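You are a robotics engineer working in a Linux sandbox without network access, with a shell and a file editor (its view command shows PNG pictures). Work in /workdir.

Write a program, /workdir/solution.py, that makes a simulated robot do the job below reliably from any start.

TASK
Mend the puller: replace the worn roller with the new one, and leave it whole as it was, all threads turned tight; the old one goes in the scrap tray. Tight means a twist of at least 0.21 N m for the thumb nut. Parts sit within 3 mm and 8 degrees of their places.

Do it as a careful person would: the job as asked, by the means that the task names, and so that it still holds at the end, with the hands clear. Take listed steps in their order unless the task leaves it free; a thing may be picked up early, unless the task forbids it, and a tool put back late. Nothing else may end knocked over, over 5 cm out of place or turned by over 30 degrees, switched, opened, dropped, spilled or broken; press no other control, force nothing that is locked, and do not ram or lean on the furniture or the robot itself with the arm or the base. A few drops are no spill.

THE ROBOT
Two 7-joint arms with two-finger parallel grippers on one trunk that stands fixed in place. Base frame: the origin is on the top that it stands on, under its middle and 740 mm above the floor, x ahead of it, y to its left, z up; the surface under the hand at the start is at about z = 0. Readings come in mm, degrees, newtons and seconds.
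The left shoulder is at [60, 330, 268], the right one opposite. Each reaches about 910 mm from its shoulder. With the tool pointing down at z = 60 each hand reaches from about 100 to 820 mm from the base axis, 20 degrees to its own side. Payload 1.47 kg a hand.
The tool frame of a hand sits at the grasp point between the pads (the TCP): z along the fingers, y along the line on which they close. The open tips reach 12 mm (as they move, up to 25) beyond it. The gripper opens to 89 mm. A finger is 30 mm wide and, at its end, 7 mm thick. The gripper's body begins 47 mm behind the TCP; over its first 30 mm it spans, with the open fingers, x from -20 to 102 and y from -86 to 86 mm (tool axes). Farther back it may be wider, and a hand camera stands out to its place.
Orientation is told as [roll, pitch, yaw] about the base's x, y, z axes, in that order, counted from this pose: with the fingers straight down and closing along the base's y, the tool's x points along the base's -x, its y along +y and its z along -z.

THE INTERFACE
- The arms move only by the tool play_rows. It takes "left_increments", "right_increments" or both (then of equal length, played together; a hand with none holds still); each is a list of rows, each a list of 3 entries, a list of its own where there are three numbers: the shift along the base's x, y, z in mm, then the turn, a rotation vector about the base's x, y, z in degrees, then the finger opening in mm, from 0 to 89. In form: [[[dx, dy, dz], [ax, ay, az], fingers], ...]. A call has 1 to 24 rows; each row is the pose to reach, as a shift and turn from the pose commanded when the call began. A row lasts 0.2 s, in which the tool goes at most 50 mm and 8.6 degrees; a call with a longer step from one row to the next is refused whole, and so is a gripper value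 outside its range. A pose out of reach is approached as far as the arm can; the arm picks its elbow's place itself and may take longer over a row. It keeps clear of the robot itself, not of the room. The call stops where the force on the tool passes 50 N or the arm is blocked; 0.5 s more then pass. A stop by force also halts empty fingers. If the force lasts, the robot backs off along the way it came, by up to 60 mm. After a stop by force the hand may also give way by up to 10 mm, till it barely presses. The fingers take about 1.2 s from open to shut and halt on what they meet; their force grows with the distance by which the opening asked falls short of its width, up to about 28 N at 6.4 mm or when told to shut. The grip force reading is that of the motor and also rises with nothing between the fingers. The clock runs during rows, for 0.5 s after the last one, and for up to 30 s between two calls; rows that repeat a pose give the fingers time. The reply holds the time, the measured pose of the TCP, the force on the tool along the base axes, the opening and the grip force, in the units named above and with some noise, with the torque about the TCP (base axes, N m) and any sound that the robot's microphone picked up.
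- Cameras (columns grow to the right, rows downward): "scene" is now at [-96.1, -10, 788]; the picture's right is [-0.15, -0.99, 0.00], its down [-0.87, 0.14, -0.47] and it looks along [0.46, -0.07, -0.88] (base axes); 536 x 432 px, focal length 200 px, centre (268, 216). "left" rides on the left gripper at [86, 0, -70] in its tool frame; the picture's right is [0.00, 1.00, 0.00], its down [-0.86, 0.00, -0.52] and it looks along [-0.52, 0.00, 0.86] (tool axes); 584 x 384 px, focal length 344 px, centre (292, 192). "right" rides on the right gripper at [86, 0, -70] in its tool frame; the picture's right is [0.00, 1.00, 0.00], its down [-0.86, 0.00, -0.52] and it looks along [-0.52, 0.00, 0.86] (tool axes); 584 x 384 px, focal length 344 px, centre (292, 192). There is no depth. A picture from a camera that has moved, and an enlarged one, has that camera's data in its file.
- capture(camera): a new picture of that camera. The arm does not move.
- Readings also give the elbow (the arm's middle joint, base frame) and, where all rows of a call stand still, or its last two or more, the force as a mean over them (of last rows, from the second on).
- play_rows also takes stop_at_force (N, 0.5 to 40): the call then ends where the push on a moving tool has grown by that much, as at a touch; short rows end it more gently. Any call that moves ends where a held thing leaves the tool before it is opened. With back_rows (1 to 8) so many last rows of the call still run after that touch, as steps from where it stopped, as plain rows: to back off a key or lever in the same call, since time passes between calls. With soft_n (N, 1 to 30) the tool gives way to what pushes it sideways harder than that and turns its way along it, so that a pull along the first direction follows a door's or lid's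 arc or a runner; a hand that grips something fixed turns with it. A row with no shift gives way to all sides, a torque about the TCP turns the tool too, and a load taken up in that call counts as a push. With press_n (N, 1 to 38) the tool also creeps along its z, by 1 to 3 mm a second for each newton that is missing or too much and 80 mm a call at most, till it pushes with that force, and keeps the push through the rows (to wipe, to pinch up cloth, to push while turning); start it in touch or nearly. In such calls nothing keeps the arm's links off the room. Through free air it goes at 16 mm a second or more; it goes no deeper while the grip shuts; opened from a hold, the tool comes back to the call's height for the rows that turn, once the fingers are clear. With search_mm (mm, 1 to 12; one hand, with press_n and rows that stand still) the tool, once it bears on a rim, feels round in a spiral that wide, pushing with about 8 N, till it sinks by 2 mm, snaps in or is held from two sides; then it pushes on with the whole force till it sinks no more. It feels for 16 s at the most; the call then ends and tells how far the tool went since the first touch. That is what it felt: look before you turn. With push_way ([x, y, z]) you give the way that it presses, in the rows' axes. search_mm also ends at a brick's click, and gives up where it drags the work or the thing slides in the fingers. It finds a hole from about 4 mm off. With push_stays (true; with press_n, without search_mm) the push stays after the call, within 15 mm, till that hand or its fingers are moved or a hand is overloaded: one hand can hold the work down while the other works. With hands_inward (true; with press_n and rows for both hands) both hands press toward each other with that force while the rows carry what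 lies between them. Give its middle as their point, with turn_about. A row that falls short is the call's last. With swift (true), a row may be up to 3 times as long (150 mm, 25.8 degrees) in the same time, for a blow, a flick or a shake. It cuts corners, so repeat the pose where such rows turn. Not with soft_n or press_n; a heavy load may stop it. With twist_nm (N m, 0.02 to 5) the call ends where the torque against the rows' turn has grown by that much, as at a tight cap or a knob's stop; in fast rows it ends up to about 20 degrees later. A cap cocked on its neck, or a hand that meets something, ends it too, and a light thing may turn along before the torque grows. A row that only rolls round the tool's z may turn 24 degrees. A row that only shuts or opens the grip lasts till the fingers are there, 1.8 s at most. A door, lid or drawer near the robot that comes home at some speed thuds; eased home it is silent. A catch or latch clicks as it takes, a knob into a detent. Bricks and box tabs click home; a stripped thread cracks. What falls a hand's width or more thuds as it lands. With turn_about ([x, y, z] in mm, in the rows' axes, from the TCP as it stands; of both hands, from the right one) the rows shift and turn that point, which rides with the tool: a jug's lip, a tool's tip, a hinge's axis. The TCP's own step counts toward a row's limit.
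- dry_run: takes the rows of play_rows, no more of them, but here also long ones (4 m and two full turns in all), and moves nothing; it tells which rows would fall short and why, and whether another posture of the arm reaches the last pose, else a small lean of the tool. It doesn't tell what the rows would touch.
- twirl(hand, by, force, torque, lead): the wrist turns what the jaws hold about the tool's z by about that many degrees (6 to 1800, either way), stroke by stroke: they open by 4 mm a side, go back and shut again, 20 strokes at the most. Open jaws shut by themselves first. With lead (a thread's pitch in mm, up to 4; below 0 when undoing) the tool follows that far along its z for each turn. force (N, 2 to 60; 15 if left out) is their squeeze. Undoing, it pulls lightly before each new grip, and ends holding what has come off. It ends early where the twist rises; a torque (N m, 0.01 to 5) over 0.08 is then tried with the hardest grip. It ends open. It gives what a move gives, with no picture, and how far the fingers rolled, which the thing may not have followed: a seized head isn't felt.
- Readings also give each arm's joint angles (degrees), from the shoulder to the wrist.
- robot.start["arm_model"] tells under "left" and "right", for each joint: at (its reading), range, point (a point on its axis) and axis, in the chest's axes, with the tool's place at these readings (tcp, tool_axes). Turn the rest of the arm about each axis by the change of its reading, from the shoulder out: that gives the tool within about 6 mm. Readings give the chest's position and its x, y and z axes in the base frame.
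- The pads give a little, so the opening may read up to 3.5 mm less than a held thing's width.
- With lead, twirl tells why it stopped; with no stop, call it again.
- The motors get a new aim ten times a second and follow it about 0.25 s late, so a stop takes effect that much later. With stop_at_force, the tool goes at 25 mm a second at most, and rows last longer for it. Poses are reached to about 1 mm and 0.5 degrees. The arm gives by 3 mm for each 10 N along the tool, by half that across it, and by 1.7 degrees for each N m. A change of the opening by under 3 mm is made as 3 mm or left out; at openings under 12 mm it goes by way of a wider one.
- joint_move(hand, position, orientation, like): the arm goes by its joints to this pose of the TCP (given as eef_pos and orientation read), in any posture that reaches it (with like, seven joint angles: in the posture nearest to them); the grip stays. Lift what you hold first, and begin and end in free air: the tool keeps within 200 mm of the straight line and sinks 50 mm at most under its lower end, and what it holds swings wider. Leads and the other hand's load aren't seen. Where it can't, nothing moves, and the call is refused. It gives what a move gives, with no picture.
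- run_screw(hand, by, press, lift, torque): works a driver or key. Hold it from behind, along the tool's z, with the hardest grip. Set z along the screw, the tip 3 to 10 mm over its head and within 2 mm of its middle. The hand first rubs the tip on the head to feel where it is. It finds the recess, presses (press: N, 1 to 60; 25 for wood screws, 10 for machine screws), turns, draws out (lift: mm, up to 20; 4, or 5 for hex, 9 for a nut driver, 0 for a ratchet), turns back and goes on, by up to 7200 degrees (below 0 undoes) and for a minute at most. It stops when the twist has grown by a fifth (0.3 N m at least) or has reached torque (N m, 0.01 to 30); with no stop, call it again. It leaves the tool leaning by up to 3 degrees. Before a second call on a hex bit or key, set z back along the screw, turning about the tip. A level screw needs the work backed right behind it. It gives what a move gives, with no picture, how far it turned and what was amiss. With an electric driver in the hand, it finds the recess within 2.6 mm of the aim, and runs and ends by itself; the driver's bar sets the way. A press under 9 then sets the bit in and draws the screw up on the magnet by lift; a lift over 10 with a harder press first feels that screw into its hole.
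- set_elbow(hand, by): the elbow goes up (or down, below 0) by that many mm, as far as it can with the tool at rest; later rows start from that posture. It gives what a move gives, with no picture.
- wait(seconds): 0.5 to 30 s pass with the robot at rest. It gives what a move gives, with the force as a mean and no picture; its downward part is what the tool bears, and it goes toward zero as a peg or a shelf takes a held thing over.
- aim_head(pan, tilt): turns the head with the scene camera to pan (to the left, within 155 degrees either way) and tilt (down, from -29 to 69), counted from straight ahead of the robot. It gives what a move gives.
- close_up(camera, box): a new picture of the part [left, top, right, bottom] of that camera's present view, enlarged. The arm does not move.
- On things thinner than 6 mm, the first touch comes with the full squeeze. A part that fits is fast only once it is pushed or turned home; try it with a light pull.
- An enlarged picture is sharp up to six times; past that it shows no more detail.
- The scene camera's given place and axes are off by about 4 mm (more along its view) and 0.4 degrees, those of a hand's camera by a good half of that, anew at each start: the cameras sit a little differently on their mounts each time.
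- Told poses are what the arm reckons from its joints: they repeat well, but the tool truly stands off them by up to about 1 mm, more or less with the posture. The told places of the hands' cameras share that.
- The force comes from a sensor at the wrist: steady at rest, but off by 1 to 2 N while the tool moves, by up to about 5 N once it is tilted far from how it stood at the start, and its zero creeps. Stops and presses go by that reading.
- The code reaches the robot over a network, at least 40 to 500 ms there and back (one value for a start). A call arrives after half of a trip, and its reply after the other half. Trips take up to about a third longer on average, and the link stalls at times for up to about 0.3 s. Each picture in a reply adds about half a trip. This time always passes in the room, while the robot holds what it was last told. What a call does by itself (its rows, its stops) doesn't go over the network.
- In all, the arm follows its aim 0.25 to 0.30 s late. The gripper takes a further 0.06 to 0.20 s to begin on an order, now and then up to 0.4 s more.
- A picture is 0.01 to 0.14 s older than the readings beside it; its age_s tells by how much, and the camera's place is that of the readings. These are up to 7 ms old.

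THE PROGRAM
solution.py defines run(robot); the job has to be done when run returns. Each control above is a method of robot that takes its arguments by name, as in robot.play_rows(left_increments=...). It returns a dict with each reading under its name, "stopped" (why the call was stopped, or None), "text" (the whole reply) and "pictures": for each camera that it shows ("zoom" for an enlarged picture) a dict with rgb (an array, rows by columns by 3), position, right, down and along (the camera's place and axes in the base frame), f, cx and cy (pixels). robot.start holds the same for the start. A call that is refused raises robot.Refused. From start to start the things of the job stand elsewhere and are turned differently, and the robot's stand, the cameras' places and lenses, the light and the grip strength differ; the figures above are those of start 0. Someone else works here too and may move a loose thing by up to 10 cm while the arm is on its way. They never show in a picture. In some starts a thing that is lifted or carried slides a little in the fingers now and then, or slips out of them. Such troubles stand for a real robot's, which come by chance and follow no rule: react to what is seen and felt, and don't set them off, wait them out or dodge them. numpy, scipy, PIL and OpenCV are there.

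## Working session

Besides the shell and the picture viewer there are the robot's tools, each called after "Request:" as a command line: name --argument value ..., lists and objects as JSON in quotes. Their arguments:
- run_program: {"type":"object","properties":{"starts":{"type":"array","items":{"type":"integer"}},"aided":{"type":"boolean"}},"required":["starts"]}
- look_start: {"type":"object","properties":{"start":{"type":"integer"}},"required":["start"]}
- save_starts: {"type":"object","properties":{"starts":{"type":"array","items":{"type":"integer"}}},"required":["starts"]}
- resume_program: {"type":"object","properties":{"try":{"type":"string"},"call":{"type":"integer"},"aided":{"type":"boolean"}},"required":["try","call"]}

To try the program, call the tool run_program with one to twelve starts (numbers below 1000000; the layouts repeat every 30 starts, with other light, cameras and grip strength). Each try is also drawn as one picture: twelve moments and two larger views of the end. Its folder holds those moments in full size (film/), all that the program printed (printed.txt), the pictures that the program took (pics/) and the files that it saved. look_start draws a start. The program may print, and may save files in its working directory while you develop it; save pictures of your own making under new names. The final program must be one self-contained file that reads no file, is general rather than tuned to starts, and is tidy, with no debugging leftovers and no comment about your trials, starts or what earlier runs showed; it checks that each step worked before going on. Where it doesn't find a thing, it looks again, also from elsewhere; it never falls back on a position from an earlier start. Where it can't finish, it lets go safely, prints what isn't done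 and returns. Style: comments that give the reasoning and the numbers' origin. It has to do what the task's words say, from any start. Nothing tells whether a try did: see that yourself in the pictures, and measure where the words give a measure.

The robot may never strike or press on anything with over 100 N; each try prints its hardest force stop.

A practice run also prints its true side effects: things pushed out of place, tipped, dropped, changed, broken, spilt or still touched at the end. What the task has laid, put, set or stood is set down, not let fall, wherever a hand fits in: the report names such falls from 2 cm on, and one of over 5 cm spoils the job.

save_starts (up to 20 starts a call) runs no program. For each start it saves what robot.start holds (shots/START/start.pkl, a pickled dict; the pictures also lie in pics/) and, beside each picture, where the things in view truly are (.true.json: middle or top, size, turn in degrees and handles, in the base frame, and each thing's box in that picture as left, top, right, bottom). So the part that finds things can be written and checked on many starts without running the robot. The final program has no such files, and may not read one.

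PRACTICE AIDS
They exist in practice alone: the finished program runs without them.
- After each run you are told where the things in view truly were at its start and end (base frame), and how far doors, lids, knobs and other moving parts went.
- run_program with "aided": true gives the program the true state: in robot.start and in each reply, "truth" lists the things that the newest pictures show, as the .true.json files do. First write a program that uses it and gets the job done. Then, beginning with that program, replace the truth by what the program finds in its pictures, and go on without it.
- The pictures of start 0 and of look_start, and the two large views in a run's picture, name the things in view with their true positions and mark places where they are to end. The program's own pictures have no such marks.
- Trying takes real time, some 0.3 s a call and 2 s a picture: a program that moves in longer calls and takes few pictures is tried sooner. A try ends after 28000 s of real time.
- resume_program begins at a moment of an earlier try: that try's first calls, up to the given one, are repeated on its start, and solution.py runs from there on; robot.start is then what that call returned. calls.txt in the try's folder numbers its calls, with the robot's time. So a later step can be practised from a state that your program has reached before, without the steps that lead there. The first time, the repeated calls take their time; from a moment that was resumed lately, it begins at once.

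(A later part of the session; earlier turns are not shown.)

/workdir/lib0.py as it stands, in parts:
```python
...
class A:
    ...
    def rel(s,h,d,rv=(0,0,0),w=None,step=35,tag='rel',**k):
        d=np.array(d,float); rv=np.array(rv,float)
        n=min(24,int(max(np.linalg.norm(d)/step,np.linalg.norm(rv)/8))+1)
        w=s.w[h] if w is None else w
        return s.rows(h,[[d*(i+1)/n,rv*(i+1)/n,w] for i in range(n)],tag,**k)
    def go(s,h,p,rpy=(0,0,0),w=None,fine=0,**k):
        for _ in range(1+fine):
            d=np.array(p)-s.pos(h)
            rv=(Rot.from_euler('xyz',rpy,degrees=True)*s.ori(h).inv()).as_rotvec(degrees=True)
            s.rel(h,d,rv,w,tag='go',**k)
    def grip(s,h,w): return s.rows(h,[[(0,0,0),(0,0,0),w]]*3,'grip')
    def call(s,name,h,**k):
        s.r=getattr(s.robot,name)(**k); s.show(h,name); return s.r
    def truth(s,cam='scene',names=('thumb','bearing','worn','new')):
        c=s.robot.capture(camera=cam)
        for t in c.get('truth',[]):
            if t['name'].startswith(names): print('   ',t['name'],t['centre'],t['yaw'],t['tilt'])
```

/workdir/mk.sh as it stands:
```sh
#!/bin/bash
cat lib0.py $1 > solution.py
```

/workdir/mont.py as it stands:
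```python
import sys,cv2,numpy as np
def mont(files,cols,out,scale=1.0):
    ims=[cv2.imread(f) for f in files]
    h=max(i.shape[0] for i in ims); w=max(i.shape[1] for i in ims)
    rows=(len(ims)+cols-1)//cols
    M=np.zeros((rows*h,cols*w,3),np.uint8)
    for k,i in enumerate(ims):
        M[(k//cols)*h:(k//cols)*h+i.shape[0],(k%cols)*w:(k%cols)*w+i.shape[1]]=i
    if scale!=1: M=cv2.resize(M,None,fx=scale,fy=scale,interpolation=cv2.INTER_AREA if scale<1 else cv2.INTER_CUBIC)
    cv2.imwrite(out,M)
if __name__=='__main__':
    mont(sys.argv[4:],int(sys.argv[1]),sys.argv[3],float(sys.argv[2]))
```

View /workdir/view/a.png

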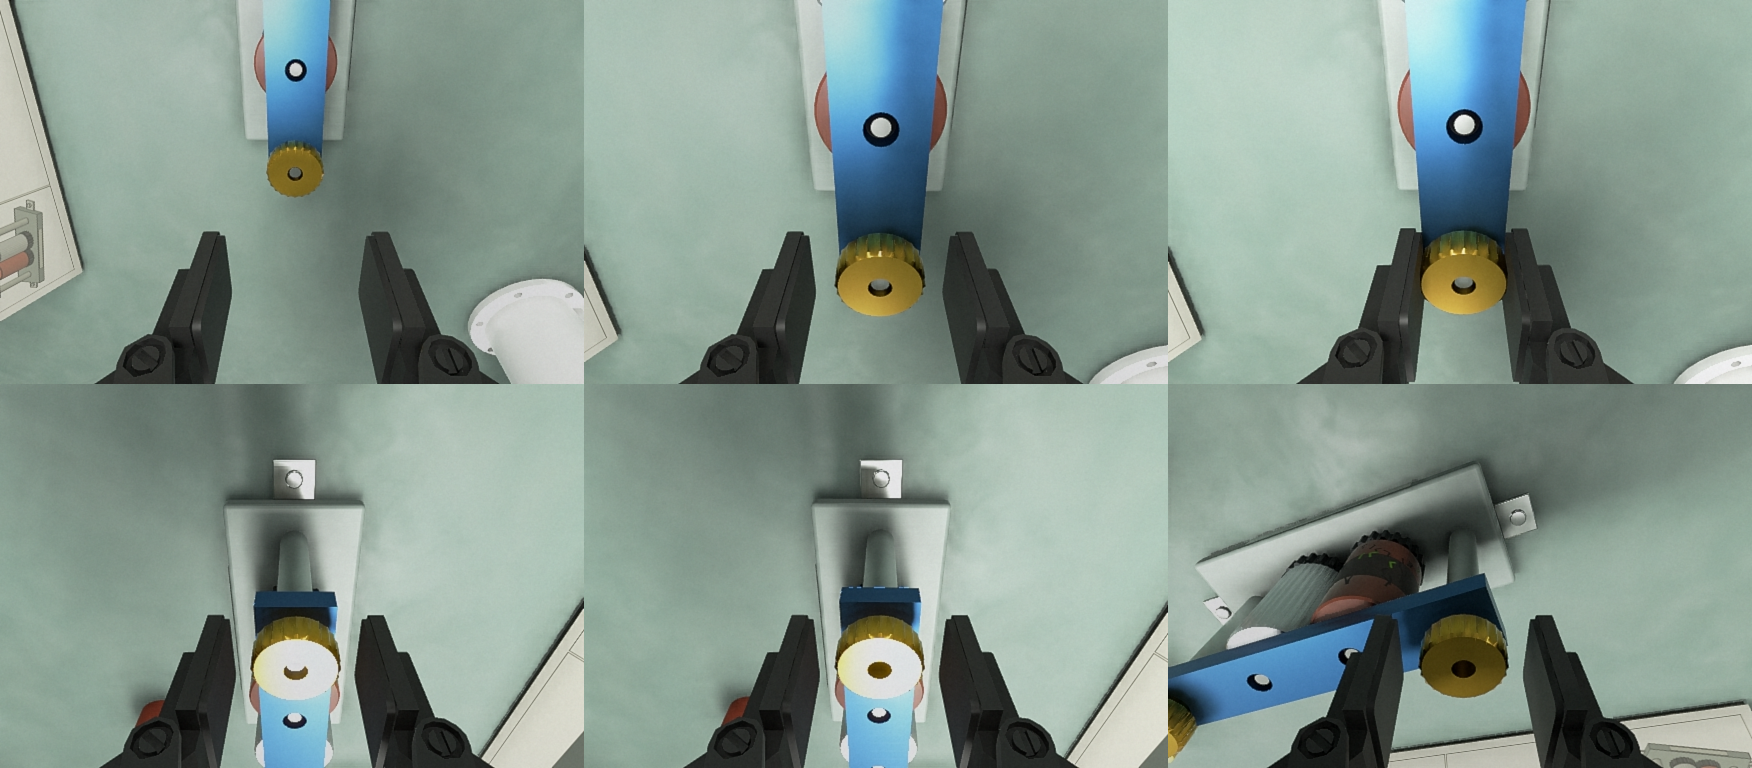

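```bash
cd /workdir; cat > e2.py <<'E'
def run(robot):
    a=A(robot); h='left'
    for i in range(5):
        r=a.call('twirl',h,hand=h,by=-1800,force=30,lead=-1.25)
        a.truth(h)
        if r[h+'_grip_width']<35: break
    print(r['text'])
    a.w[h]=0
    a.rel(h,(0,0,15),stop_at_force=5)
    a.truth(h)
    a.go(h,[330,82,170],(0,0,0))
    a.truth(h)
    robot.close_up(camera=h,box=[200,100,384,384])
E
./mk.sh e2.py; cat runs/004_start0/calls.txt | tail -3
```

```text
19 109.1 s capture
20 176.9 s twirl
21 177.0 s capture
```

Request:
resume_program --try "004_start0" --call 20 --aided true

```text
start 0: the program ran to its end; ended at 213 s after 7 calls; force stops 0; side effects: puller nut is still touched; picture: runs/005_start0/film.png
truly, at the start (base frame, mm): knurled roller middle [330.0, -13.0, 52.0], turned -90.0 degrees; new roller middle [221.0, -89.0, 30.0], turned -5.0 degrees; bearing bridge middle [330.0, 10.0, 89.0], turned -90.0 degrees; thumb nut middle [330.0, 82.0, 102.0], turned -90.0 degrees; thumb nut middle [330.0, -62.0, 102.0], turned -90.0 degrees; worn roller middle [330.0, 33.0, 52.0], turned -90.0 degrees; scrap tray top [360.0, -260.0, 4.0], turned -94.0 degrees; film puller leaflet middle [624.0, 37.0, 133.0], turned -96.0 degrees; scrap tray middle [360.0, -260.0, 20.0], turned -94.0 degrees
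truly, at the end (base frame, mm): knurled roller middle [330.0, -13.0, 52.0], turned -90.0 degrees; new roller middle [221.0, -89.0, 30.0], turned -5.0 degrees; bearing bridge middle [330.0, 10.0, 89.0], turned -90.0 degrees; thumb nut middle [330.0, 81.0, 151.0], turned -1.0 degrees; thumb nut middle [330.0, -62.0, 102.0], turned -90.0 degrees; worn roller middle [330.0, 33.0, 52.0], turned -90.0 degrees; scrap tray top [360.0, -260.0, 4.0], turned -94.0 degrees; film puller leaflet middle [624.0, 37.0, 133.0], turned -96.0 degrees; scrap tray middle [360.0, -260.0, 20.0], turned -94.0 degrees
twirl t 209.7 left [330.1, 81.5, 134.3] [-0.7, 0.8, -19.3] F [0.1, 0.4, -0.6] M [-0.07, 0.01, -0.01] w 30.0 27.8 j7 172.4 it has come off its thread and is still held ['fingers rolled: -360.0', 'strokes: 3', 'stopped: it has come off its thread and is still held']
    new roller [221.0, -89.0, 30.0] -5.0 0
    bearing bridge [330.0, 10.0, 89.0] -90.0 0
    thumb nut [330.0, 82.0, 115.0] -20.0 1
    thumb nut [330.0, -62.0, 102.0] -90.0 0
    worn roller [330.0, 33.0, 52.0] -90.0 0
t: 209.7
left_eef_pos: [330.1, 81.5, 134.3]
left_orientation: [-0.7, 0.8, -19.3]
left_contact_force: [0.1, 0.4, -0.6]
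left_moment: [-0.07, 0.01, -0.01]
left_grip_width: 30.0
left_gripper_force: 27.8
left_joint angles: [-30.6, -33.5, 70.2, 143.2, 39.4, 57.1, 172.4]
left_elbow: [-40.9, 213.0, 521.9]
right_eef_pos: [299.8, -329.9, 349.8]
right_orientation: [-0.2, 0.0, 0.0]
right_contact_force: [0.1, 0.5, 0.0]
right_moment: [-0.08, 0.03, 0.0]
right_grip_width: 88.8
right_gripper_force: 0.1
right_joint angles: [52.5, -56.9, -27.4, 132.9, -23.1, 100.1, -147.6]
right_elbow: [-55.0, -519.1, 467.0]
chest position: [-0.2, -0.0, 268.2]
chest axes: [[1.0, 0.0, 0.0], [0.0, 1.0, 0.0], [0.0, 0.0, 1.0]]
head pan, tilt: [-8.9, 62.1]
fingers rolled: -360.0
strokes: 3
stopped: it has come off its thread and is still held
rel t 211.0 left [330.0, 82.3, 149.5] [-0.7, 0.8, -19.2] F [0.0, 0.3, -0.9] M [-0.05, 0.01, 0.0] w 30.0 28.0 j7 170.0 None ["left joints allow a turn about the tool's z of: [360.0, -20.0]"]
    new roller [221.0, -89.0, 30.0] -5.0 0
    bearing bridge [330.0, 10.0, 89.0] -90.0 0
    thumb nut [330.0, 82.0, 130.0] -20.0 1
    thumb nut [330.0, -62.0, 102.0] -90.0 0
    worn roller [330.0, 33.0, 52.0] -90.0 0
go t 212.4 left [330.1, 81.4, 170.1] [0.0, -0.1, 0.1] F [0.1, 0.3, -0.7] M [-0.06, 0.02, -0.01] w 30.0 27.7 j7 175.6 None ["left joints allow a turn about the tool's z of: [360.0, 0.0]"]
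    new roller [221.0, -89.0, 30.0] -5.0 0
    bearing bridge [330.0, 10.0, 89.0] -90.0 0
    thumb nut [330.0, 81.0, 151.0] -1.0 1
    thumb nut [330.0, -62.0, 102.0] -90.0 0
    worn roller [330.0, 33.0, 52.0] -90.0 0
```

```bash
cd /workdir; P=runs/005_start0/pics; ls $P/*.png; python3 mont.py 3 1 view/a.png $(ls $P/*.png | tail -n 4)
```

```text
runs/005_start0/pics/029_left.png
runs/005_start0/pics/031_left.png
runs/005_start0/pics/033_left.png
runs/005_start0/pics/034_zoom.png
```

View /workdir/view/a.png

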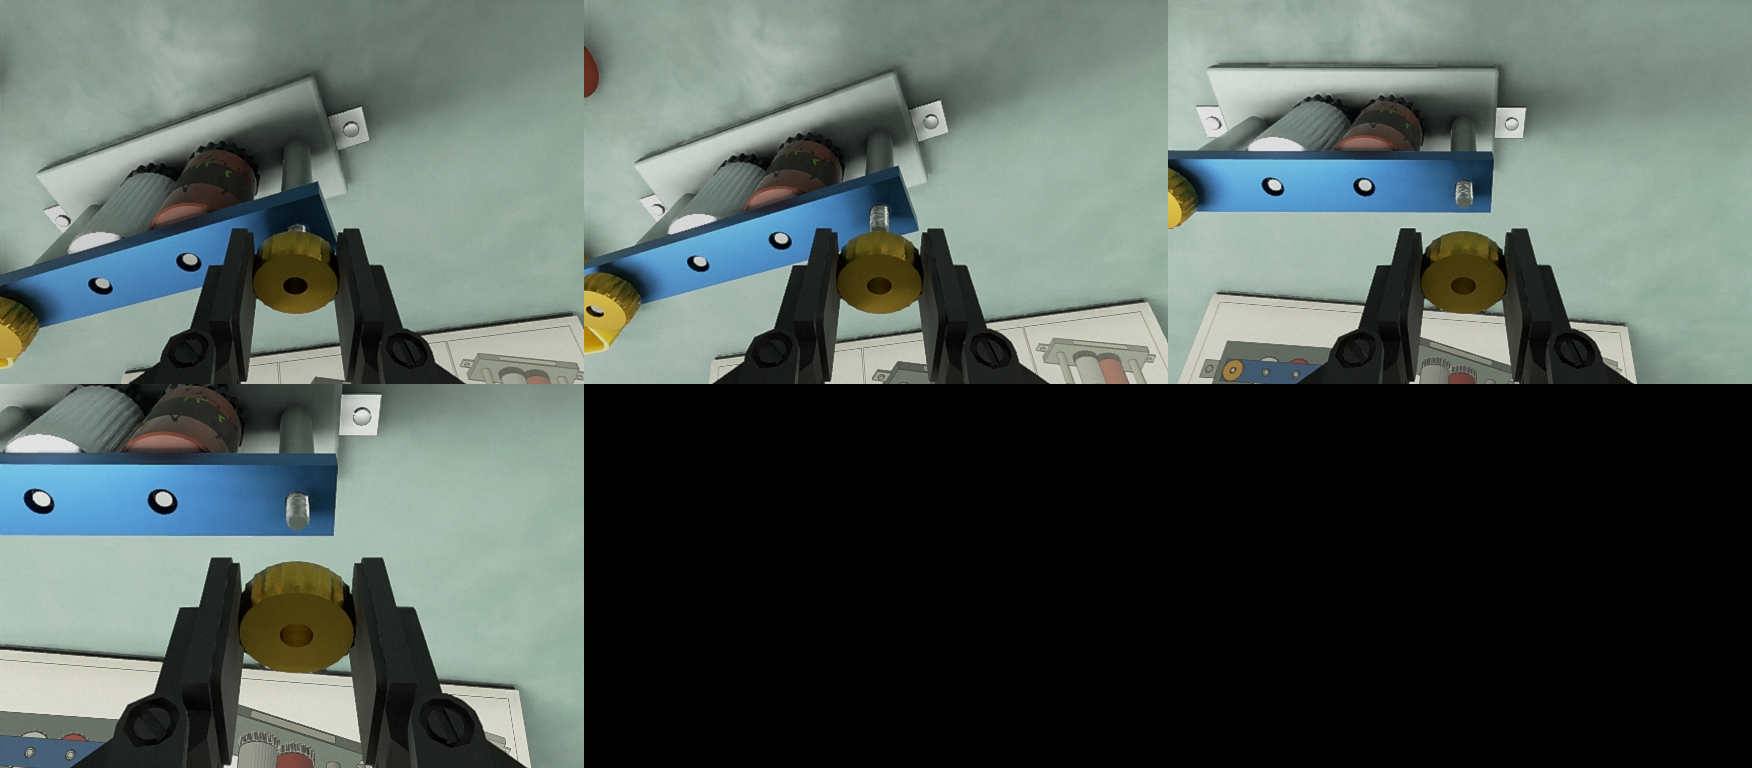

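```bash
cd /workdir; cat > e3.py <<'E'
def nut_off(a,h,p,park):
    a.go(h,[p[0],p[1],170],(0,0,90),w=48)
    a.go(h,[p[0],p[1],121],(0,0,90))
    for i in range(6):
        r=a.call('twirl',h,hand=h,by=-1800,force=30,lead=-1.25)
        if r[h+'_grip_width']<35: break
    a.w[h]=0
    a.rel(h,(0,0,25),stop_at_force=8)
    unwind(a,h,90)
    a.go(h,[park[0],park[1],160],(0,0,90))
    a.go(h,[park[0],park[1],37],(0,0,90))
    a.rel(h,(0,0,-15),step=1,stop_at_force=3)
    a.grip(h,48)
    a.truth(h)
    a.rel(h,(0,0,140))
def unwind(a,h,yaw):
    y=a.r[h+'_orientation'][2]
    if y<0 and a.r[h+'_joint angles'][6]>60: y+=360
    if y<-90: y+=360
    d=yaw-y
    while abs(d)>1:
        s=np.clip(d,-170,170); a.rel(h,(0,0,0),(0,0,s)); d-=s
def run(robot):
    a=A(robot); h='left'
    a.go('right',[300,-330,350])
    for w in (0,30,44,60,89):
        a.go(h,[330,200,200 if w==0 else 40],(0,0,90),w=w)
        a.grip(h,w)
        a.go(h,[330,200,32],(0,0,90),w=w)
        a.rel(h,(0,0,-23),step=1,stop_at_force=3)
        a.call('wait',h,seconds=0.5)
        a.rel(h,(0,0,20))
    a.rel(h,(0,0,140))
    nut_off(a,h,(330,82),(330,200))
    nut_off(a,h,(330,-62),(260,200))
    a.go(h,[330,10,170],(0,0,0))
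    robot.capture(camera=h)
    a.go(h,[330,10,170],(0,0,90))
    robot.capture(camera=h)
    a.go(h,[330,10,110],(0,0,90))
    a.grip(h,0)
    robot.capture(camera=h)
    a.rel(h,(0,0,35),step=2,stop_at_force=8)
    a.truth(h)
E
./mk.sh e3.py
```

```text
(no output)
```

Request:
run_program --starts '[0]' --aided true

```text
start 0: the program ran to its end; ended at 705 s after 71 calls; force stops 0; side effects: puller bridge is still touched; picture: runs/006_start0/film.png
truly, at the start (base frame, mm): knurled roller middle [330.0, -13.0, 52.0], turned -90.0 degrees; new roller middle [221.0, -89.0, 30.0], turned -5.0 degrees; bearing bridge middle [330.0, 10.0, 89.0], turned -90.0 degrees; thumb nut middle [330.0, 82.0, 102.0], turned -90.0 degrees; thumb nut middle [330.0, -62.0, 102.0], turned -90.0 degrees; worn roller middle [330.0, 33.0, 52.0], turned -90.0 degrees; scrap tray top [360.0, -260.0, 4.0], turned -94.0 degrees; film puller leaflet middle [624.0, 37.0, 133.0], turned -96.0 degrees; scrap tray middle [360.0, -260.0, 20.0], turned -94.0 degrees
truly, at the end (base frame, mm): knurled roller middle [330.0, -13.0, 52.0], turned -90.0 degrees; new roller middle [221.0, -89.0, 30.0], turned -5.0 degrees; bearing bridge middle [329.0, 11.0, 97.0], turned -90.0 degrees; thumb nut middle [330.0, 200.0, 8.0], turned 89.0 degrees; thumb nut middle [330.0, -62.0, 109.0], turned -167.0 degrees; worn roller middle [330.0, 33.0, 52.0], turned -90.0 degrees; scrap tray top [360.0, -260.0, 4.0], turned -94.0 degrees; film puller leaflet middle [624.0, 37.0, 133.0], turned -96.0 degrees; scrap tray middle [360.0, -260.0, 20.0], turned -94.0 degrees
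, 0.0] w 0.0 20.5 j7 -63.7 stopped in row 16 (left hand): the force on the tool changed by as much as was asked; the commanded pose now lies on the row's line, as far along as the tool got ["left joints allow a turn about the tool's z of: [160.0, -140.0]", "stopped in row 16 (left hand): the force on the tool changed by as much as was asked; the commanded pose now lies on the row's line, as far along as the tool got"]
grip t 691.8 left [259.8, 199.6, 24.4] [-0.2, 0.0, 90.1] F [0.1, 0.5, 0.4] M [-0.08, 0.0, 0.0] w 48.4 0.1 j7 -63.7 None ["left joints allow a turn about the tool's z of: [160.0, -140.0]"]
    new roller [221.0, -89.0, 30.0] -5.0 0
    bearing bridge [330.0, 10.0, 89.0] -90.0 0
    thumb nut [330.0, 200.0, 8.0] 89.0 0
    thumb nut [330.0, -62.0, 109.0] -167.0 0
    worn roller [330.0, 33.0, 52.0] -90.0 0
rel t 693.5 left [259.2, 200.4, 164.2] [-0.3, 0.1, 90.1] F [0.1, 0.7, 0.3] M [-0.12, 0.01, 0.0] w 48.4 0.0 j7 -63.6 None ["left joints allow a turn about the tool's z of: [180.0, -280.0]"]
go t 696.6 left [330.6, 9.7, 170.1] [0.4, -0.1, -0.3] F [0.2, 0.7, 0.6] M [-0.14, 0.01, 0.0] w 48.4 0.0 j7 -130.6 None ["left joints allow a turn about the tool's z of: [40.0, -310.0]"]
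go t 699.7 left [330.3, 9.6, 169.9] [-0.1, 0.0, 90.4] F [0.0, 0.8, 0.2] M [-0.13, 0.0, 0.0] w 48.4 0.0 j7 -40.8 None ["left joints allow a turn about the tool's z of: [130.0, -220.0]"]
go t 700.8 left [329.6, 10.1, 110.3] [0.1, -0.2, 89.7] F [0.1, 0.5, 0.3] M [-0.1, 0.01, 0.0] w 48.4 0.0 j7 -40.1 None ["left joints allow a turn about the tool's z of: [130.0, -210.0]"]
grip t 702.7 left [329.4, 10.2, 110.0] [0.1, -0.2, 89.7] F [-0.2, 1.0, 0.7] M [0.01, 0.01, 0.03] w 30.0 28.1 j7 -40.1 None ["left joints allow a turn about the tool's z of: [130.0, -210.0]"]
rel t 704.8 left [329.4, 10.9, 117.7] [0.0, -0.3, 89.7] F [-0.1, 0.1, -2.0] M [-0.03, 0.01, -0.01] w 30.0 28.2 j7 -40.4 stopped in row 7 (left hand): the force on the tool changed by as much as was asked; the commanded pose now lies on the row's line, as far along as the tool got ["left joints allow a turn about the tool's z of: [130.0, -210.0]", "stopped in row 7 (left hand): the force on the tool changed by as much as was asked; the commanded pose now lies on the row's line, as far along as the tool got"]
    new roller [221.0, -89.0, 30.0] -5.0 0
    bearing bridge [330.0, 11.0, 97.0] -90.0 0
    thumb nut [330.0, 200.0, 8.0] 89.0 0
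    thumb nut [330.0, -62.0, 109.0] -167.0 0
    worn roller [330.0, 33.0, 52.0] -90.0 0
```

```bash
cd /workdir; sed -e 's/\["left joints allow[^]]*\]"//' -e 's/the force on the tool changed.*got/TOUCH/' runs/006_start0/printed.txt | cut -c1-260 | grep -v "^    \(new\|worn\|bear\)" | grep -v "^go"
```

```text
grip t 6.2 left [330.2, 200.0, 199.8] [-0.1, 0.2, 89.7] F [0.0, 0.1, 0.2] M [-0.01, 0.01, 0.0] w 0.0 22.7 j7 -67.9 None ]
rel t 8.9 left [329.4, 200.1, 32.1] [0.1, 0.1, 90.2] F [0.2, 0.2, 0.1] M [-0.02, 0.03, 0.0] w 0.0 22.9 j7 -65.9 stopped in row 2 (left hand): TOUCH"]
wait t 9.9 left [329.6, 200.1, 32.2] [0.1, 0.1, 90.2] F [0.2, 0.2, 0.1] M [-0.03, 0.02, 0.0] w 0.0 22.4 j7 -65.9 None []
rel t 10.8 left [329.8, 200.4, 51.8] [0.1, 0.1, 90.2] F [0.3, 0.1, 0.0] M [-0.02, 0.03, -0.01] w 0.0 22.8 j7 -66.4 None ]
grip t 13.4 left [330.1, 199.7, 40.4] [0.1, -0.4, 90.2] F [0.0, 0.1, -0.1] M [-0.02, 0.0, 0.0] w 30.0 0.1 j7 -65.0 None ]
rel t 15.5 left [330.0, 199.8, 31.2] [-0.3, 0.4, 89.7] F [0.2, 0.0, 0.1] M [0.0, 0.03, 0.0] w 30.0 0.0 j7 -66.7 stopped in row 3 (left hand): TOUCH"]
wait t 16.5 left [330.0, 199.8, 31.3] [-0.3, 0.4, 89.7] F [0.0, 0.1, 0.0] M [-0.01, 0.0, 0.0] w 30.0 0.0 j7 -66.6 None []
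rel t 17.4 left [329.4, 200.1, 52.0] [-0.4, 0.4, 89.7] F [0.0, 0.2, -0.2] M [-0.02, 0.0, 0.0] w 30.0 0.1 j7 -67.2 None ]
grip t 20.0 left [330.3, 199.8, 39.5] [0.2, -0.2, 90.2] F [0.0, -0.1, -0.2] M [0.01, 0.0, 0.0] w 43.9 0.1 j7 -65.5 None ]
rel t 22.0 left [329.9, 199.7, 32.5] [0.1, 0.1, 90.1] F [-0.1, 0.1, 0.6] M [0.0, -0.01, 0.0] w 43.9 0.1 j7 -66.1 stopped in row 3 (left hand): TOUCH"]
wait t 23.0 left [329.9, 199.7, 32.7] [0.1, 0.1, 90.1] F [0.2, 0.6, 0.0] M [-0.04, 0.02, 0.01] w 43.9 0.1 j7 -66.1 None []
rel t 24.0 left [329.5, 200.0, 51.8] [0.1, 0.0, 90.1] F [0.0, 0.1, 0.0] M [-0.01, 0.0, 0.0] w 43.9 0.0 j7 -66.5 None ]
grip t 26.6 left [330.4, 199.6, 40.6] [0.1, 0.0, 90.1] F [-0.2, 0.0, 0.1] M [0.0, -0.02, 0.0] w 60.0 0.0 j7 -66.2 None ]
rel t 28.6 left [329.7, 200.5, 31.5] [0.1, 0.1, 90.0] F [-0.1, 0.2, 0.0] M [-0.03, 0.0, 0.0] w 60.0 0.0 j7 -66.1 stopped in row 3 (left hand): TOUCH"]
wait t 29.6 left [329.8, 200.5, 31.6] [0.1, 0.1, 90.1] F [0.1, 0.1, 0.0] M [-0.02, 0.01, 0.0] w 60.0 0.0 j7 -66.1 None []
rel t 30.4 left [329.7, 200.5, 51.8] [0.1, 0.1, 90.1] F [0.2, -0.2, 0.1] M [0.02, 0.02, 0.0] w 60.0 0.1 j7 -66.7 None ]
grip t 33.0 left [330.6, 200.0, 39.8] [0.1, 0.1, 89.6] F [0.0, 0.2, 0.1] M [-0.04, -0.01, 0.0] w 88.8 0.0 j7 -66.8 None ]
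rel t 35.0 left [329.7, 200.0, 32.0] [-0.4, 0.1, 89.8] F [-0.8, 1.2, 1.5] M [-0.24, -0.06, -0.09] w 88.8 0.1 j7 -65.9 stopped in row 3 (left hand): TOUCH"]
wait t 36.0 left [329.8, 200.0, 32.0] [-0.4, 0.1, 89.8] F [-0.8, 1.3, 0.7] M [-0.17, -0.06, -0.08] w 88.8 0.0 j7 -65.9 None []
rel t 36.9 left [329.4, 200.0, 52.1] [-0.3, -0.1, 90.0] F [0.0, 0.2, 0.1] M [-0.04, 0.01, 0.0] w 88.8 0.0 j7 -66.1 None ]
rel t 38.5 left [329.1, 200.3, 192.2] [-0.4, -0.1, 89.9] F [0.1, 0.0, 0.0] M [0.0, 0.01, 0.0] w 88.8 0.0 j7 -67.1 None ]
twirl t 110.7 left [329.9, 82.2, 124.2] [-0.4, -0.3, -19.7] F [0.2, -0.1, 0.2] M [0.01, 0.03, 0.0] w 44.9 0.0 j7 175.8 None ['fingers rolled: -970.0', 'strokes: 6']
twirl t 174.2 left [329.6, 82.0, 126.4] [0.0, -0.3, -19.7] F [0.0, 0.3, -0.1] M [-0.06, 0.01, -0.01] w 44.9 0.1 j7 175.8 None ['fingers rolled: -720.0', 'strokes: 5']
twirl t 221.2 left [329.4, 82.2, 132.3] [0.1, 0.2, -20.0] F [0.2, 0.3, -0.7] M [-0.05, 0.03, -0.01] w 30.0 27.4 j7 171.8 it has come off its thread and is still held ['fingers rolled: -540.0', 'strokes: 4', 'stopped: it has come off its thread and is still hel
rel t 222.9 left [329.4, 82.0, 158.3] [0.1, 0.1, -20.0] F [0.1, 0.3, -0.8] M [-0.06, 0.02, 0.0] w 30.0 27.7 j7 169.0 None ]
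rel t 227.9 left [329.8, 82.2, 157.9] [0.0, 0.2, 170.1] F [-0.1, 0.3, -0.7] M [-0.06, -0.02, 0.0] w 30.0 27.9 j7 19.6 None ]
rel t 230.7 left [329.8, 81.9, 157.4] [0.0, 0.2, 90.1] F [0.1, 0.2, -0.5] M [-0.05, 0.01, 0.0] w 30.0 27.6 j7 -55.5 None ]
rel t 237.0 left [329.6, 200.0, 26.4] [0.2, -0.4, 89.7] F [0.0, 0.5, 0.4] M [-0.06, 0.01, 0.0] w 30.0 27.7 j7 -67.2 stopped in row 14 (left hand): TOUCH"]
grip t 238.6 left [329.5, 200.0, 26.3] [0.2, -0.4, 89.7] F [0.0, 0.4, 0.0] M [-0.07, 0.01, 0.0] w 48.0 0.2 j7 -67.2 None ]
    thumb nut [330.0, 200.0, 8.0] 89.0 0
    thumb nut [330.0, -62.0, 102.0] -90.0 0
rel t 240.5 left [329.5, 199.8, 166.5] [0.1, -0.4, 89.7] F [0.2, 0.5, -0.1] M [-0.08, 0.04, -0.01] w 48.0 0.0 j7 -72.1 None ]
twirl t 312.2 left [329.8, -61.7, 124.2] [-0.4, 0.5, -80.3] F [0.1, 0.5, 0.0] M [-0.08, 0.02, 0.0] w 44.9 0.0 j7 157.2 None ['fingers rolled: -910.0', 'strokes: 6']
twirl t 376.7 left [330.2, -61.9, 126.4] [-0.3, 0.2, -80.2] F [0.2, 0.5, 0.0] M [-0.09, 0.02, 0.01] w 44.9 0.0 j7 157.1 None ['fingers rolled: -720.0', 'strokes: 5']
twirl t 450.8 left [330.4, -62.3, 128.1] [0.3, -0.7, 145.2] F [0.2, 0.5, 0.3] M [-0.08, 0.02, 0.0] w 44.4 0.1 j7 24.0 None ['fingers rolled: -646.0', 'strokes: 6']
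twirl t 534.7 left [329.9, -62.0, 130.3] [-0.6, -1.1, -176.2] F [0.3, 0.5, 0.3] M [-0.09, 0.02, 0.0] w 43.9 0.0 j7 61.9 None ['fingers rolled: -570.0', 'strokes: 9']
twirl t 609.6 left [330.3, -62.0, 131.8] [1.1, 0.0, 51.5] F [0.2, 0.6, 0.2] M [-0.11, 0.02, 0.0] w 44.9 0.0 j7 -67.9 None ['fingers rolled: -590.0', 'strokes: 8']
twirl t 678.4 left [330.2, -62.6, 133.2] [-1.3, -1.1, -174.6] F [0.2, 0.6, 0.1] M [-0.1, 0.02, 0.0] w 45.1 0.1 j7 63.8 None ['fingers rolled: -492.0', 'strokes: 8']
rel t 679.7 left [329.7, -62.9, 139.1] [-1.2, -1.1, -174.6] F [0.4, -0.8, 0.3] M [-0.11, 0.02, 0.0] w 30.0 27.5 j7 63.6 stopped in row 1 (left hand): TOUCH"]
rel t 683.0 left [329.7, -61.8, 138.1] [-1.1, -1.2, 90.1] F [-3.2, 1.2, 0.1] M [-0.11, 0.07, 0.03] w 30.0 27.7 j7 -28.3 None ]
rel t 689.8 left [260.0, 199.8, 24.5] [0.0, 0.0, 90.1] F [0.3, 0.5, 0.8] M [-0.09, 0.02, 0.0] w 0.0 20.5 j7 -63.7 stopped in row 16 (left hand): TOUCH"]
grip t 691.8 left [259.8, 199.6, 24.4] [-0.2, 0.0, 90.1] F [0.1, 0.5, 0.4] M [-0.08, 0.0, 0.0] w 48.4 0.1 j7 -63.7 None ]
    thumb nut [330.0, 200.0, 8.0] 89.0 0
    thumb nut [330.0, -62.0, 109.0] -167.0 0
rel t 693.5 left [259.2, 200.4, 164.2] [-0.3, 0.1, 90.1] F [0.1, 0.7, 0.3] M [-0.12, 0.01, 0.0] w 48.4 0.0 j7 -63.6 None ]
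grip t 702.7 left [329.4, 10.2, 110.0] [0.1, -0.2, 89.7] F [-0.2, 1.0, 0.7] M [0.01, 0.01, 0.03] w 30.0 28.1 j7 -40.1 None ]
rel t 704.8 left [329.4, 10.9, 117.7] [0.0, -0.3, 89.7] F [-0.1, 0.1, -2.0] M [-0.03, 0.01, -0.01] w 30.0 28.2 j7 -40.4 stopped in row 7 (left hand): TOUCH"]
    thumb nut [330.0, 200.0, 8.0] 89.0 0
    thumb nut [330.0, -62.0, 109.0] -167.0 0
```

```bash
cd /workdir; grep -n twirl runs/006_start0/calls.txt; cat > e4.py <<'E'
def run(robot):
    a=A(robot); h='left'
    print(a.r['text'])
    a.truth(h,('thumb',))
    for i in range(8):
        r=a.call('twirl',h,hand=h,by=-120,force=30,lead=-1.25)
        print(r[h+'_joint angles'])
        a.truth(h,('thumb',))
        if r[h+'_grip_width']<35: break
E
./mk.sh e4.py; cat > pp.sh <<'E'
#!/bin/bash
sed -e 's/"\(left\|right\) joints allow[^]]*\]"//' -e 's/the force on the tool changed.*got/TOUCH/' $1/printed.txt | cut -c1-${2:-260}
E
chmod +x pp.sh
```

```text
35:35 110.7 s twirl
36:36 174.2 s twirl
37:37 221.2 s twirl
49:49 312.2 s twirl
50:50 376.7 s twirl
51:51 450.8 s twirl
52:52 534.7 s twirl
53:53 609.6 s twirl
54:54 678.4 s twirl
```

Request:
resume_program --try "006_start0" --call 50 --aided true

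```text
start 0: the program ran to its end; ended at 489 s after 13 calls; force stops 0; side effects: puller nut is still touched; picture: runs/007_start0/film.png
truly, at the start (base frame, mm): knurled roller middle [330.0, -13.0, 52.0], turned -90.0 degrees; new roller middle [221.0, -89.0, 30.0], turned -5.0 degrees; bearing bridge middle [330.0, 10.0, 89.0], turned -90.0 degrees; thumb nut middle [330.0, 82.0, 102.0], turned -90.0 degrees; thumb nut middle [330.0, -62.0, 102.0], turned -90.0 degrees; worn roller middle [330.0, 33.0, 52.0], turned -90.0 degrees; scrap tray top [360.0, -260.0, 4.0], turned -94.0 degrees; film puller leaflet middle [624.0, 37.0, 133.0], turned -96.0 degrees; scrap tray middle [360.0, -260.0, 20.0], turned -94.0 degrees
truly, at the end (base frame, mm): knurled roller middle [330.0, -13.0, 52.0], turned -90.0 degrees; new roller middle [221.0, -89.0, 30.0], turned -5.0 degrees; bearing bridge middle [330.0, 10.0, 89.0], turned -90.0 degrees; thumb nut middle [330.0, 200.0, 8.0], turned 89.0 degrees; thumb nut middle [330.0, -62.0, 115.0], turned 94.0 degrees; worn roller middle [330.0, 33.0, 52.0], turned -90.0 degrees; scrap tray top [360.0, -260.0, 4.0], turned -94.0 degrees; scrap tray middle [360.0, -260.0, 20.0], turned -94.0 degrees; film puller leaflet middle [624.0, 37.0, 133.0], turned -96.0 degrees
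23.8, -2.6, 47.6, 157.1]
left_elbow: [123.9, 256.0, 549.0]
right_eef_pos: [299.8, -329.9, 349.8]
right_orientation: [-0.2, 0.0, 0.0]
right_contact_force: [0.1, 0.6, 0.0]
right_mean force: [0.03, 0.57, 0.05]
right_moment: [-0.09, 0.02, 0.0]
right_grip_width: 88.8
right_gripper_force: 0.0
right_joint angles: [52.5, -56.9, -27.3, 132.9, -23.1, 100.1, -147.6]
right_elbow: [-55.0, -519.1, 467.0]
chest position: [-0.2, -0.0, 268.2]
chest axes: [[1.0, 0.0, 0.0], [0.0, 1.0, 0.0], [0.0, 0.0, 1.0]]
head pan, tilt: [-8.9, 62.1]
fingers rolled: -720.0
strokes: 5
    thumb nut [330.0, 200.0, 8.0] 89.0 0
    thumb nut [330.0, -62.0, 108.0] 99.0 0
twirl t 395.9 left [329.9, -61.3, 126.6] [-0.2, 0.0, -80.2] F [0.0, 0.5, 0.1] M [-0.09, 0.0, 0.0] w 44.9 0.0 j7 157.1 None ['fingers rolled: -120.0', 'strokes: 2']
[42.1, 8.8, 13.6, 124.3, -2.6, 47.2, 157.1]
    thumb nut [330.0, 200.0, 8.0] 89.0 0
    thumb nut [330.0, -62.0, 108.0] -147.0 0
twirl t 415.2 left [330.0, -62.7, 126.9] [0.0, -0.2, -80.3] F [0.1, 0.7, 0.1] M [-0.12, 0.01, 0.0] w 42.4 0.0 j7 157.2 None ['fingers rolled: -120.0', 'strokes: 2']
[42.0, 8.9, 13.8, 124.2, -2.7, 46.9, 157.2]
    thumb nut [330.0, 200.0, 8.0] 89.0 0
    thumb nut [330.0, -62.0, 108.0] -27.0 0
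twirl t 434.3 left [329.8, -61.7, 126.8] [0.2, -0.1, -80.3] F [0.1, 0.4, 0.3] M [-0.07, 0.0, 0.0] w 44.9 0.1 j7 157.5 None ['fingers rolled: -120.0', 'strokes: 2']
[41.8, 8.8, 14.0, 124.4, -3.1, 47.0, 157.5]
    thumb nut [330.0, 200.0, 8.0] 89.0 0
    thumb nut [330.0, -62.0, 109.0] 93.0 0
twirl t 453.1 left [329.9, -62.0, 127.2] [0.0, 0.1, -80.2] F [0.2, 0.5, 0.2] M [-0.08, 0.03, 0.0] w 44.9 0.0 j7 157.4 None ['fingers rolled: -120.0', 'strokes: 2']
[41.8, 9.0, 13.9, 124.0, -3.0, 47.5, 157.4]
    thumb nut [330.0, 200.0, 8.0] 89.0 0
    thumb nut [330.0, -62.0, 109.0] -147.0 0
twirl t 472.8 left [329.7, -61.3, 127.7] [-0.1, 0.2, -80.3] F [0.1, 0.6, 0.1] M [-0.1, 0.0, 0.0] w 41.5 0.1 j7 157.3 None ['fingers rolled: -120.0', 'strokes: 2']
[41.8, 8.9, 14.0, 124.0, -2.9, 47.6, 157.3]
    thumb nut [330.0, 200.0, 8.0] 89.0 0
    thumb nut [330.0, -62.0, 109.0] -26.0 0
twirl t 489.2 left [329.4, -61.8, 133.1] [-0.1, 0.1, -80.3] F [-0.1, 0.6, -0.5] M [-0.1, -0.03, 0.0] w 29.5 27.8 j7 157.1 it has come off its thread and is still held ['fingers rolled: -120.0', 'strokes: 2', 'stopped: it has come off its thread and is still held']
[41.7, 8.4, 14.1, 123.7, -2.6, 48.4, 157.1]
    thumb nut [330.0, 200.0, 8.0] 89.0 0
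    thumb nut [330.0, -62.0, 115.0] 94.0 0
```

```bash
cd /workdir; tail -3 runs/007_start0/calls.txt; cat > e5.py <<'E'
def run(robot):
    a=A(robot); h='left'
    a.w[h]=0
    a.rel(h,(0,0,25),stop_at_force=8)
    a.rel(h,(0,0,0),(0,0,-100)); a.rel(h,(0,0,0),(0,0,-90))
    a.go(h,[400,270,160],(0,0,90))
    a.go(h,[400,270,37],(0,0,90))
    a.rel(h,(0,0,-15),step=1,stop_at_force=3)
    a.grip(h,48)
    a.rel(h,(0,0,30))
    a.rel(h,(0,40,0))
    for w in (0,30,44,60,89):
        a.grip(h,w)
        a.go(h,[400,310,29],(0,0,90),w=w)
        a.rel(h,(0,0,-19),step=1,stop_at_force=3)
        a.rel(h,(0,0,20))
    a.rel(h,(0,0,140),w=48)
    a.go(h,[330,10,170],(0,0,0))
    robot.capture(camera=h)
    a.go(h,[330,10,170],(0,0,90))
    robot.capture(camera=h)
    a.go(h,[330,10,110],(0,0,90))
    a.grip(h,0)
    robot.capture(camera=h)
    a.rel(h,(0,0,35),step=2,stop_at_force=8)
    a.truth(h)
    a.go(h,[200,130,160],(0,0,90))
    a.go(h,[200,130,35],(0,0,90))
    a.rel(h,(0,0,-15),step=1,stop_at_force=3)
    a.grip(h,48)
    a.truth(h)
    a.rel(h,(0,0,130),w=60)
    robot.capture(camera=h)
    a.go(h,[330,33,160],(0,0,90))
    robot.capture(camera=h)
    a.go(h,[330,33,75],(0,0,90))
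    a.grip(h,0)
    robot.capture(camera=h)
    a.rel(h,(0,0,46),step=2,stop_at_force=15)
    a.rel(h,(0,0,46),step=2,stop_at_force=15)
    a.rel(h,(0,0,10),step=2,stop_at_force=15)
    a.truth(h)
    a.go(h,[360,-260,180],(0,0,90))
    a.go(h,[360,-260,67],(0,0,90))
    a.rel(h,(0,0,-15),step=1,stop_at_force=3)
    a.grip(h,60)
    a.rel(h,(0,0,120))
    a.truth(h)
    a.go(h,[330,33,150],(0,0,90),w=89)
    robot.capture(camera=h)
    a.go(h,[330,119,130],(0,0,90),w=89)
    robot.capture(camera=h)
    robot.close_up(camera=h,box=[232,0,352,80])
    a.go(h,[330,33,140],(0,0,0))
    robot.capture(camera=h)
    robot.close_up(camera=h,box=[192,60,392,280])
    a.go(h,[290,20,125],(0,-25,0))
    robot.capture(camera=h)
    robot.close_up(camera=h,box=[192,80,432,300])
E
./mk.sh e5.py
```

```text
61 472.8 s capture
62 489.2 s twirl
63 489.3 s capture
```

Request:
resume_program --try "007_start0" --call 62 --aided true

```text
start 0: the program ran to its end; ended at 601 s after 72 calls; force stops 0; side effects: none; picture: runs/008_start0/film.png
truly, at the start (base frame, mm): knurled roller middle [330.0, -13.0, 52.0], turned -90.0 degrees; new roller middle [221.0, -89.0, 30.0], turned -5.0 degrees; bearing bridge middle [330.0, 10.0, 89.0], turned -90.0 degrees; thumb nut middle [330.0, 82.0, 102.0], turned -90.0 degrees; thumb nut middle [330.0, -62.0, 102.0], turned -90.0 degrees; worn roller middle [330.0, 33.0, 52.0], turned -90.0 degrees; scrap tray top [360.0, -260.0, 4.0], turned -94.0 degrees; film puller leaflet middle [624.0, 37.0, 133.0], turned -96.0 degrees; scrap tray middle [360.0, -260.0, 20.0], turned -94.0 degrees
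truly, at the end (base frame, mm): knurled roller middle [330.0, -13.0, 52.0], turned -90.0 degrees; new roller middle [221.0, -89.0, 30.0], turned -5.0 degrees; bearing bridge middle [200.0, 129.0, 5.0], turned -90.0 degrees; thumb nut middle [330.0, 200.0, 8.0], turned 89.0 degrees; thumb nut middle [400.0, 270.0, 8.0], turned -96.0 degrees; worn roller middle [360.0, -260.0, 34.0], turned -91.0 degrees; scrap tray top [360.0, -260.0, 4.0], turned -94.0 degrees; scrap tray middle [360.0, -260.0, 20.0], turned -94.0 degrees; film puller leaflet middle [624.0, 37.0, 133.0], turned -96.0 degrees
urn about the tool's z of: [130.0, -220.0]"]
    new roller [221.0, -89.0, 30.0] -5.0 0
    bearing bridge [200.0, 129.0, 5.0] -90.0 0
    thumb nut [330.0, 200.0, 8.0] 89.0 0
    thumb nut [400.0, 270.0, 8.0] -96.0 0
    worn roller [330.0, 33.0, 154.0] -90.0 0
go t 584.1 left [360.4, -259.9, 180.3] [-0.2, 0.0, 90.2] F [0.4, 0.4, -0.5] M [-0.1, 0.03, 0.0] w 43.2 27.5 j7 -14.4 None ["left joints allow a turn about the tool's z of: [170.0, 0.0]"]
go t 585.7 left [360.4, -259.7, 67.1] [0.1, -0.2, 89.6] F [0.1, 0.7, -1.2] M [-0.11, 0.0, -0.01] w 43.2 26.6 j7 -12.7 None ["left joints allow a turn about the tool's z of: [170.0, -210.0]"]
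rel t 589.1 left [360.5, -260.3, 57.1] [0.0, -0.1, 89.6] F [0.3, 0.2, 0.5] M [-0.13, 0.0, 0.0] w 43.2 26.9 j7 -12.6 stopped in row 14 (left hand): the force on the tool changed by as much as was asked; the commanded pose now lies on the row's line, as far along as the tool got ["left joints allow a turn about the tool's z of: [170.0, -210.0]", "stopped in row 14 (left hand): the force on the tool changed by as much as was asked; the commanded pose now lies on the row's line, as far along as the tool got"]
grip t 590.8 left [359.4, -260.2, 56.9] [0.0, -0.1, 89.6] F [0.1, 0.5, 0.2] M [-0.1, 0.0, 0.0] w 59.5 0.0 j7 -12.5 None ["left joints allow a turn about the tool's z of: [170.0, -210.0]"]
rel t 592.2 left [359.9, -259.1, 176.6] [0.1, -0.2, 89.6] F [0.2, 0.5, -0.5] M [-0.08, 0.03, 0.0] w 59.5 0.0 j7 -15.4 None ["left joints allow a turn about the tool's z of: [170.0, -10.0]"]
    new roller [221.0, -89.0, 30.0] -5.0 0
    bearing bridge [200.0, 129.0, 5.0] -90.0 0
    thumb nut [330.0, 200.0, 8.0] 89.0 0
    thumb nut [400.0, 270.0, 8.0] -96.0 0
    worn roller [360.0, -260.0, 34.0] -91.0 0
go t 594.9 left [330.0, 32.4, 150.4] [0.1, 0.0, 90.2] F [0.2, 0.2, 0.3] M [-0.05, 0.02, 0.0] w 88.3 0.0 j7 -47.8 None ["left joints allow a turn about the tool's z of: [130.0, -260.0]"]
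go t 596.2 left [329.8, 119.5, 129.8] [0.1, 0.2, 89.9] F [0.2, 0.9, 0.1] M [-0.14, 0.02, -0.01] w 88.3 0.0 j7 -63.3 None ["left joints allow a turn about the tool's z of: [120.0, -270.0]"]
go t 599.5 left [330.2, 32.4, 140.5] [0.2, 0.0, -0.2] F [0.3, 0.4, 0.4] M [-0.08, 0.05, 0.0] w 88.3 0.1 j7 -135.3 None ["left joints allow a turn about the tool's z of: [40.0, -350.0]"]
go t 601.1 left [289.7, 20.1, 125.1] [-0.1, -25.4, 0.2] F [0.4, 0.7, 0.4] M [-0.11, 0.06, -0.06] w 88.3 0.0 j7 -101.9 None ["left joints allow a turn about the tool's z of: [80.0, -340.0]"]
```

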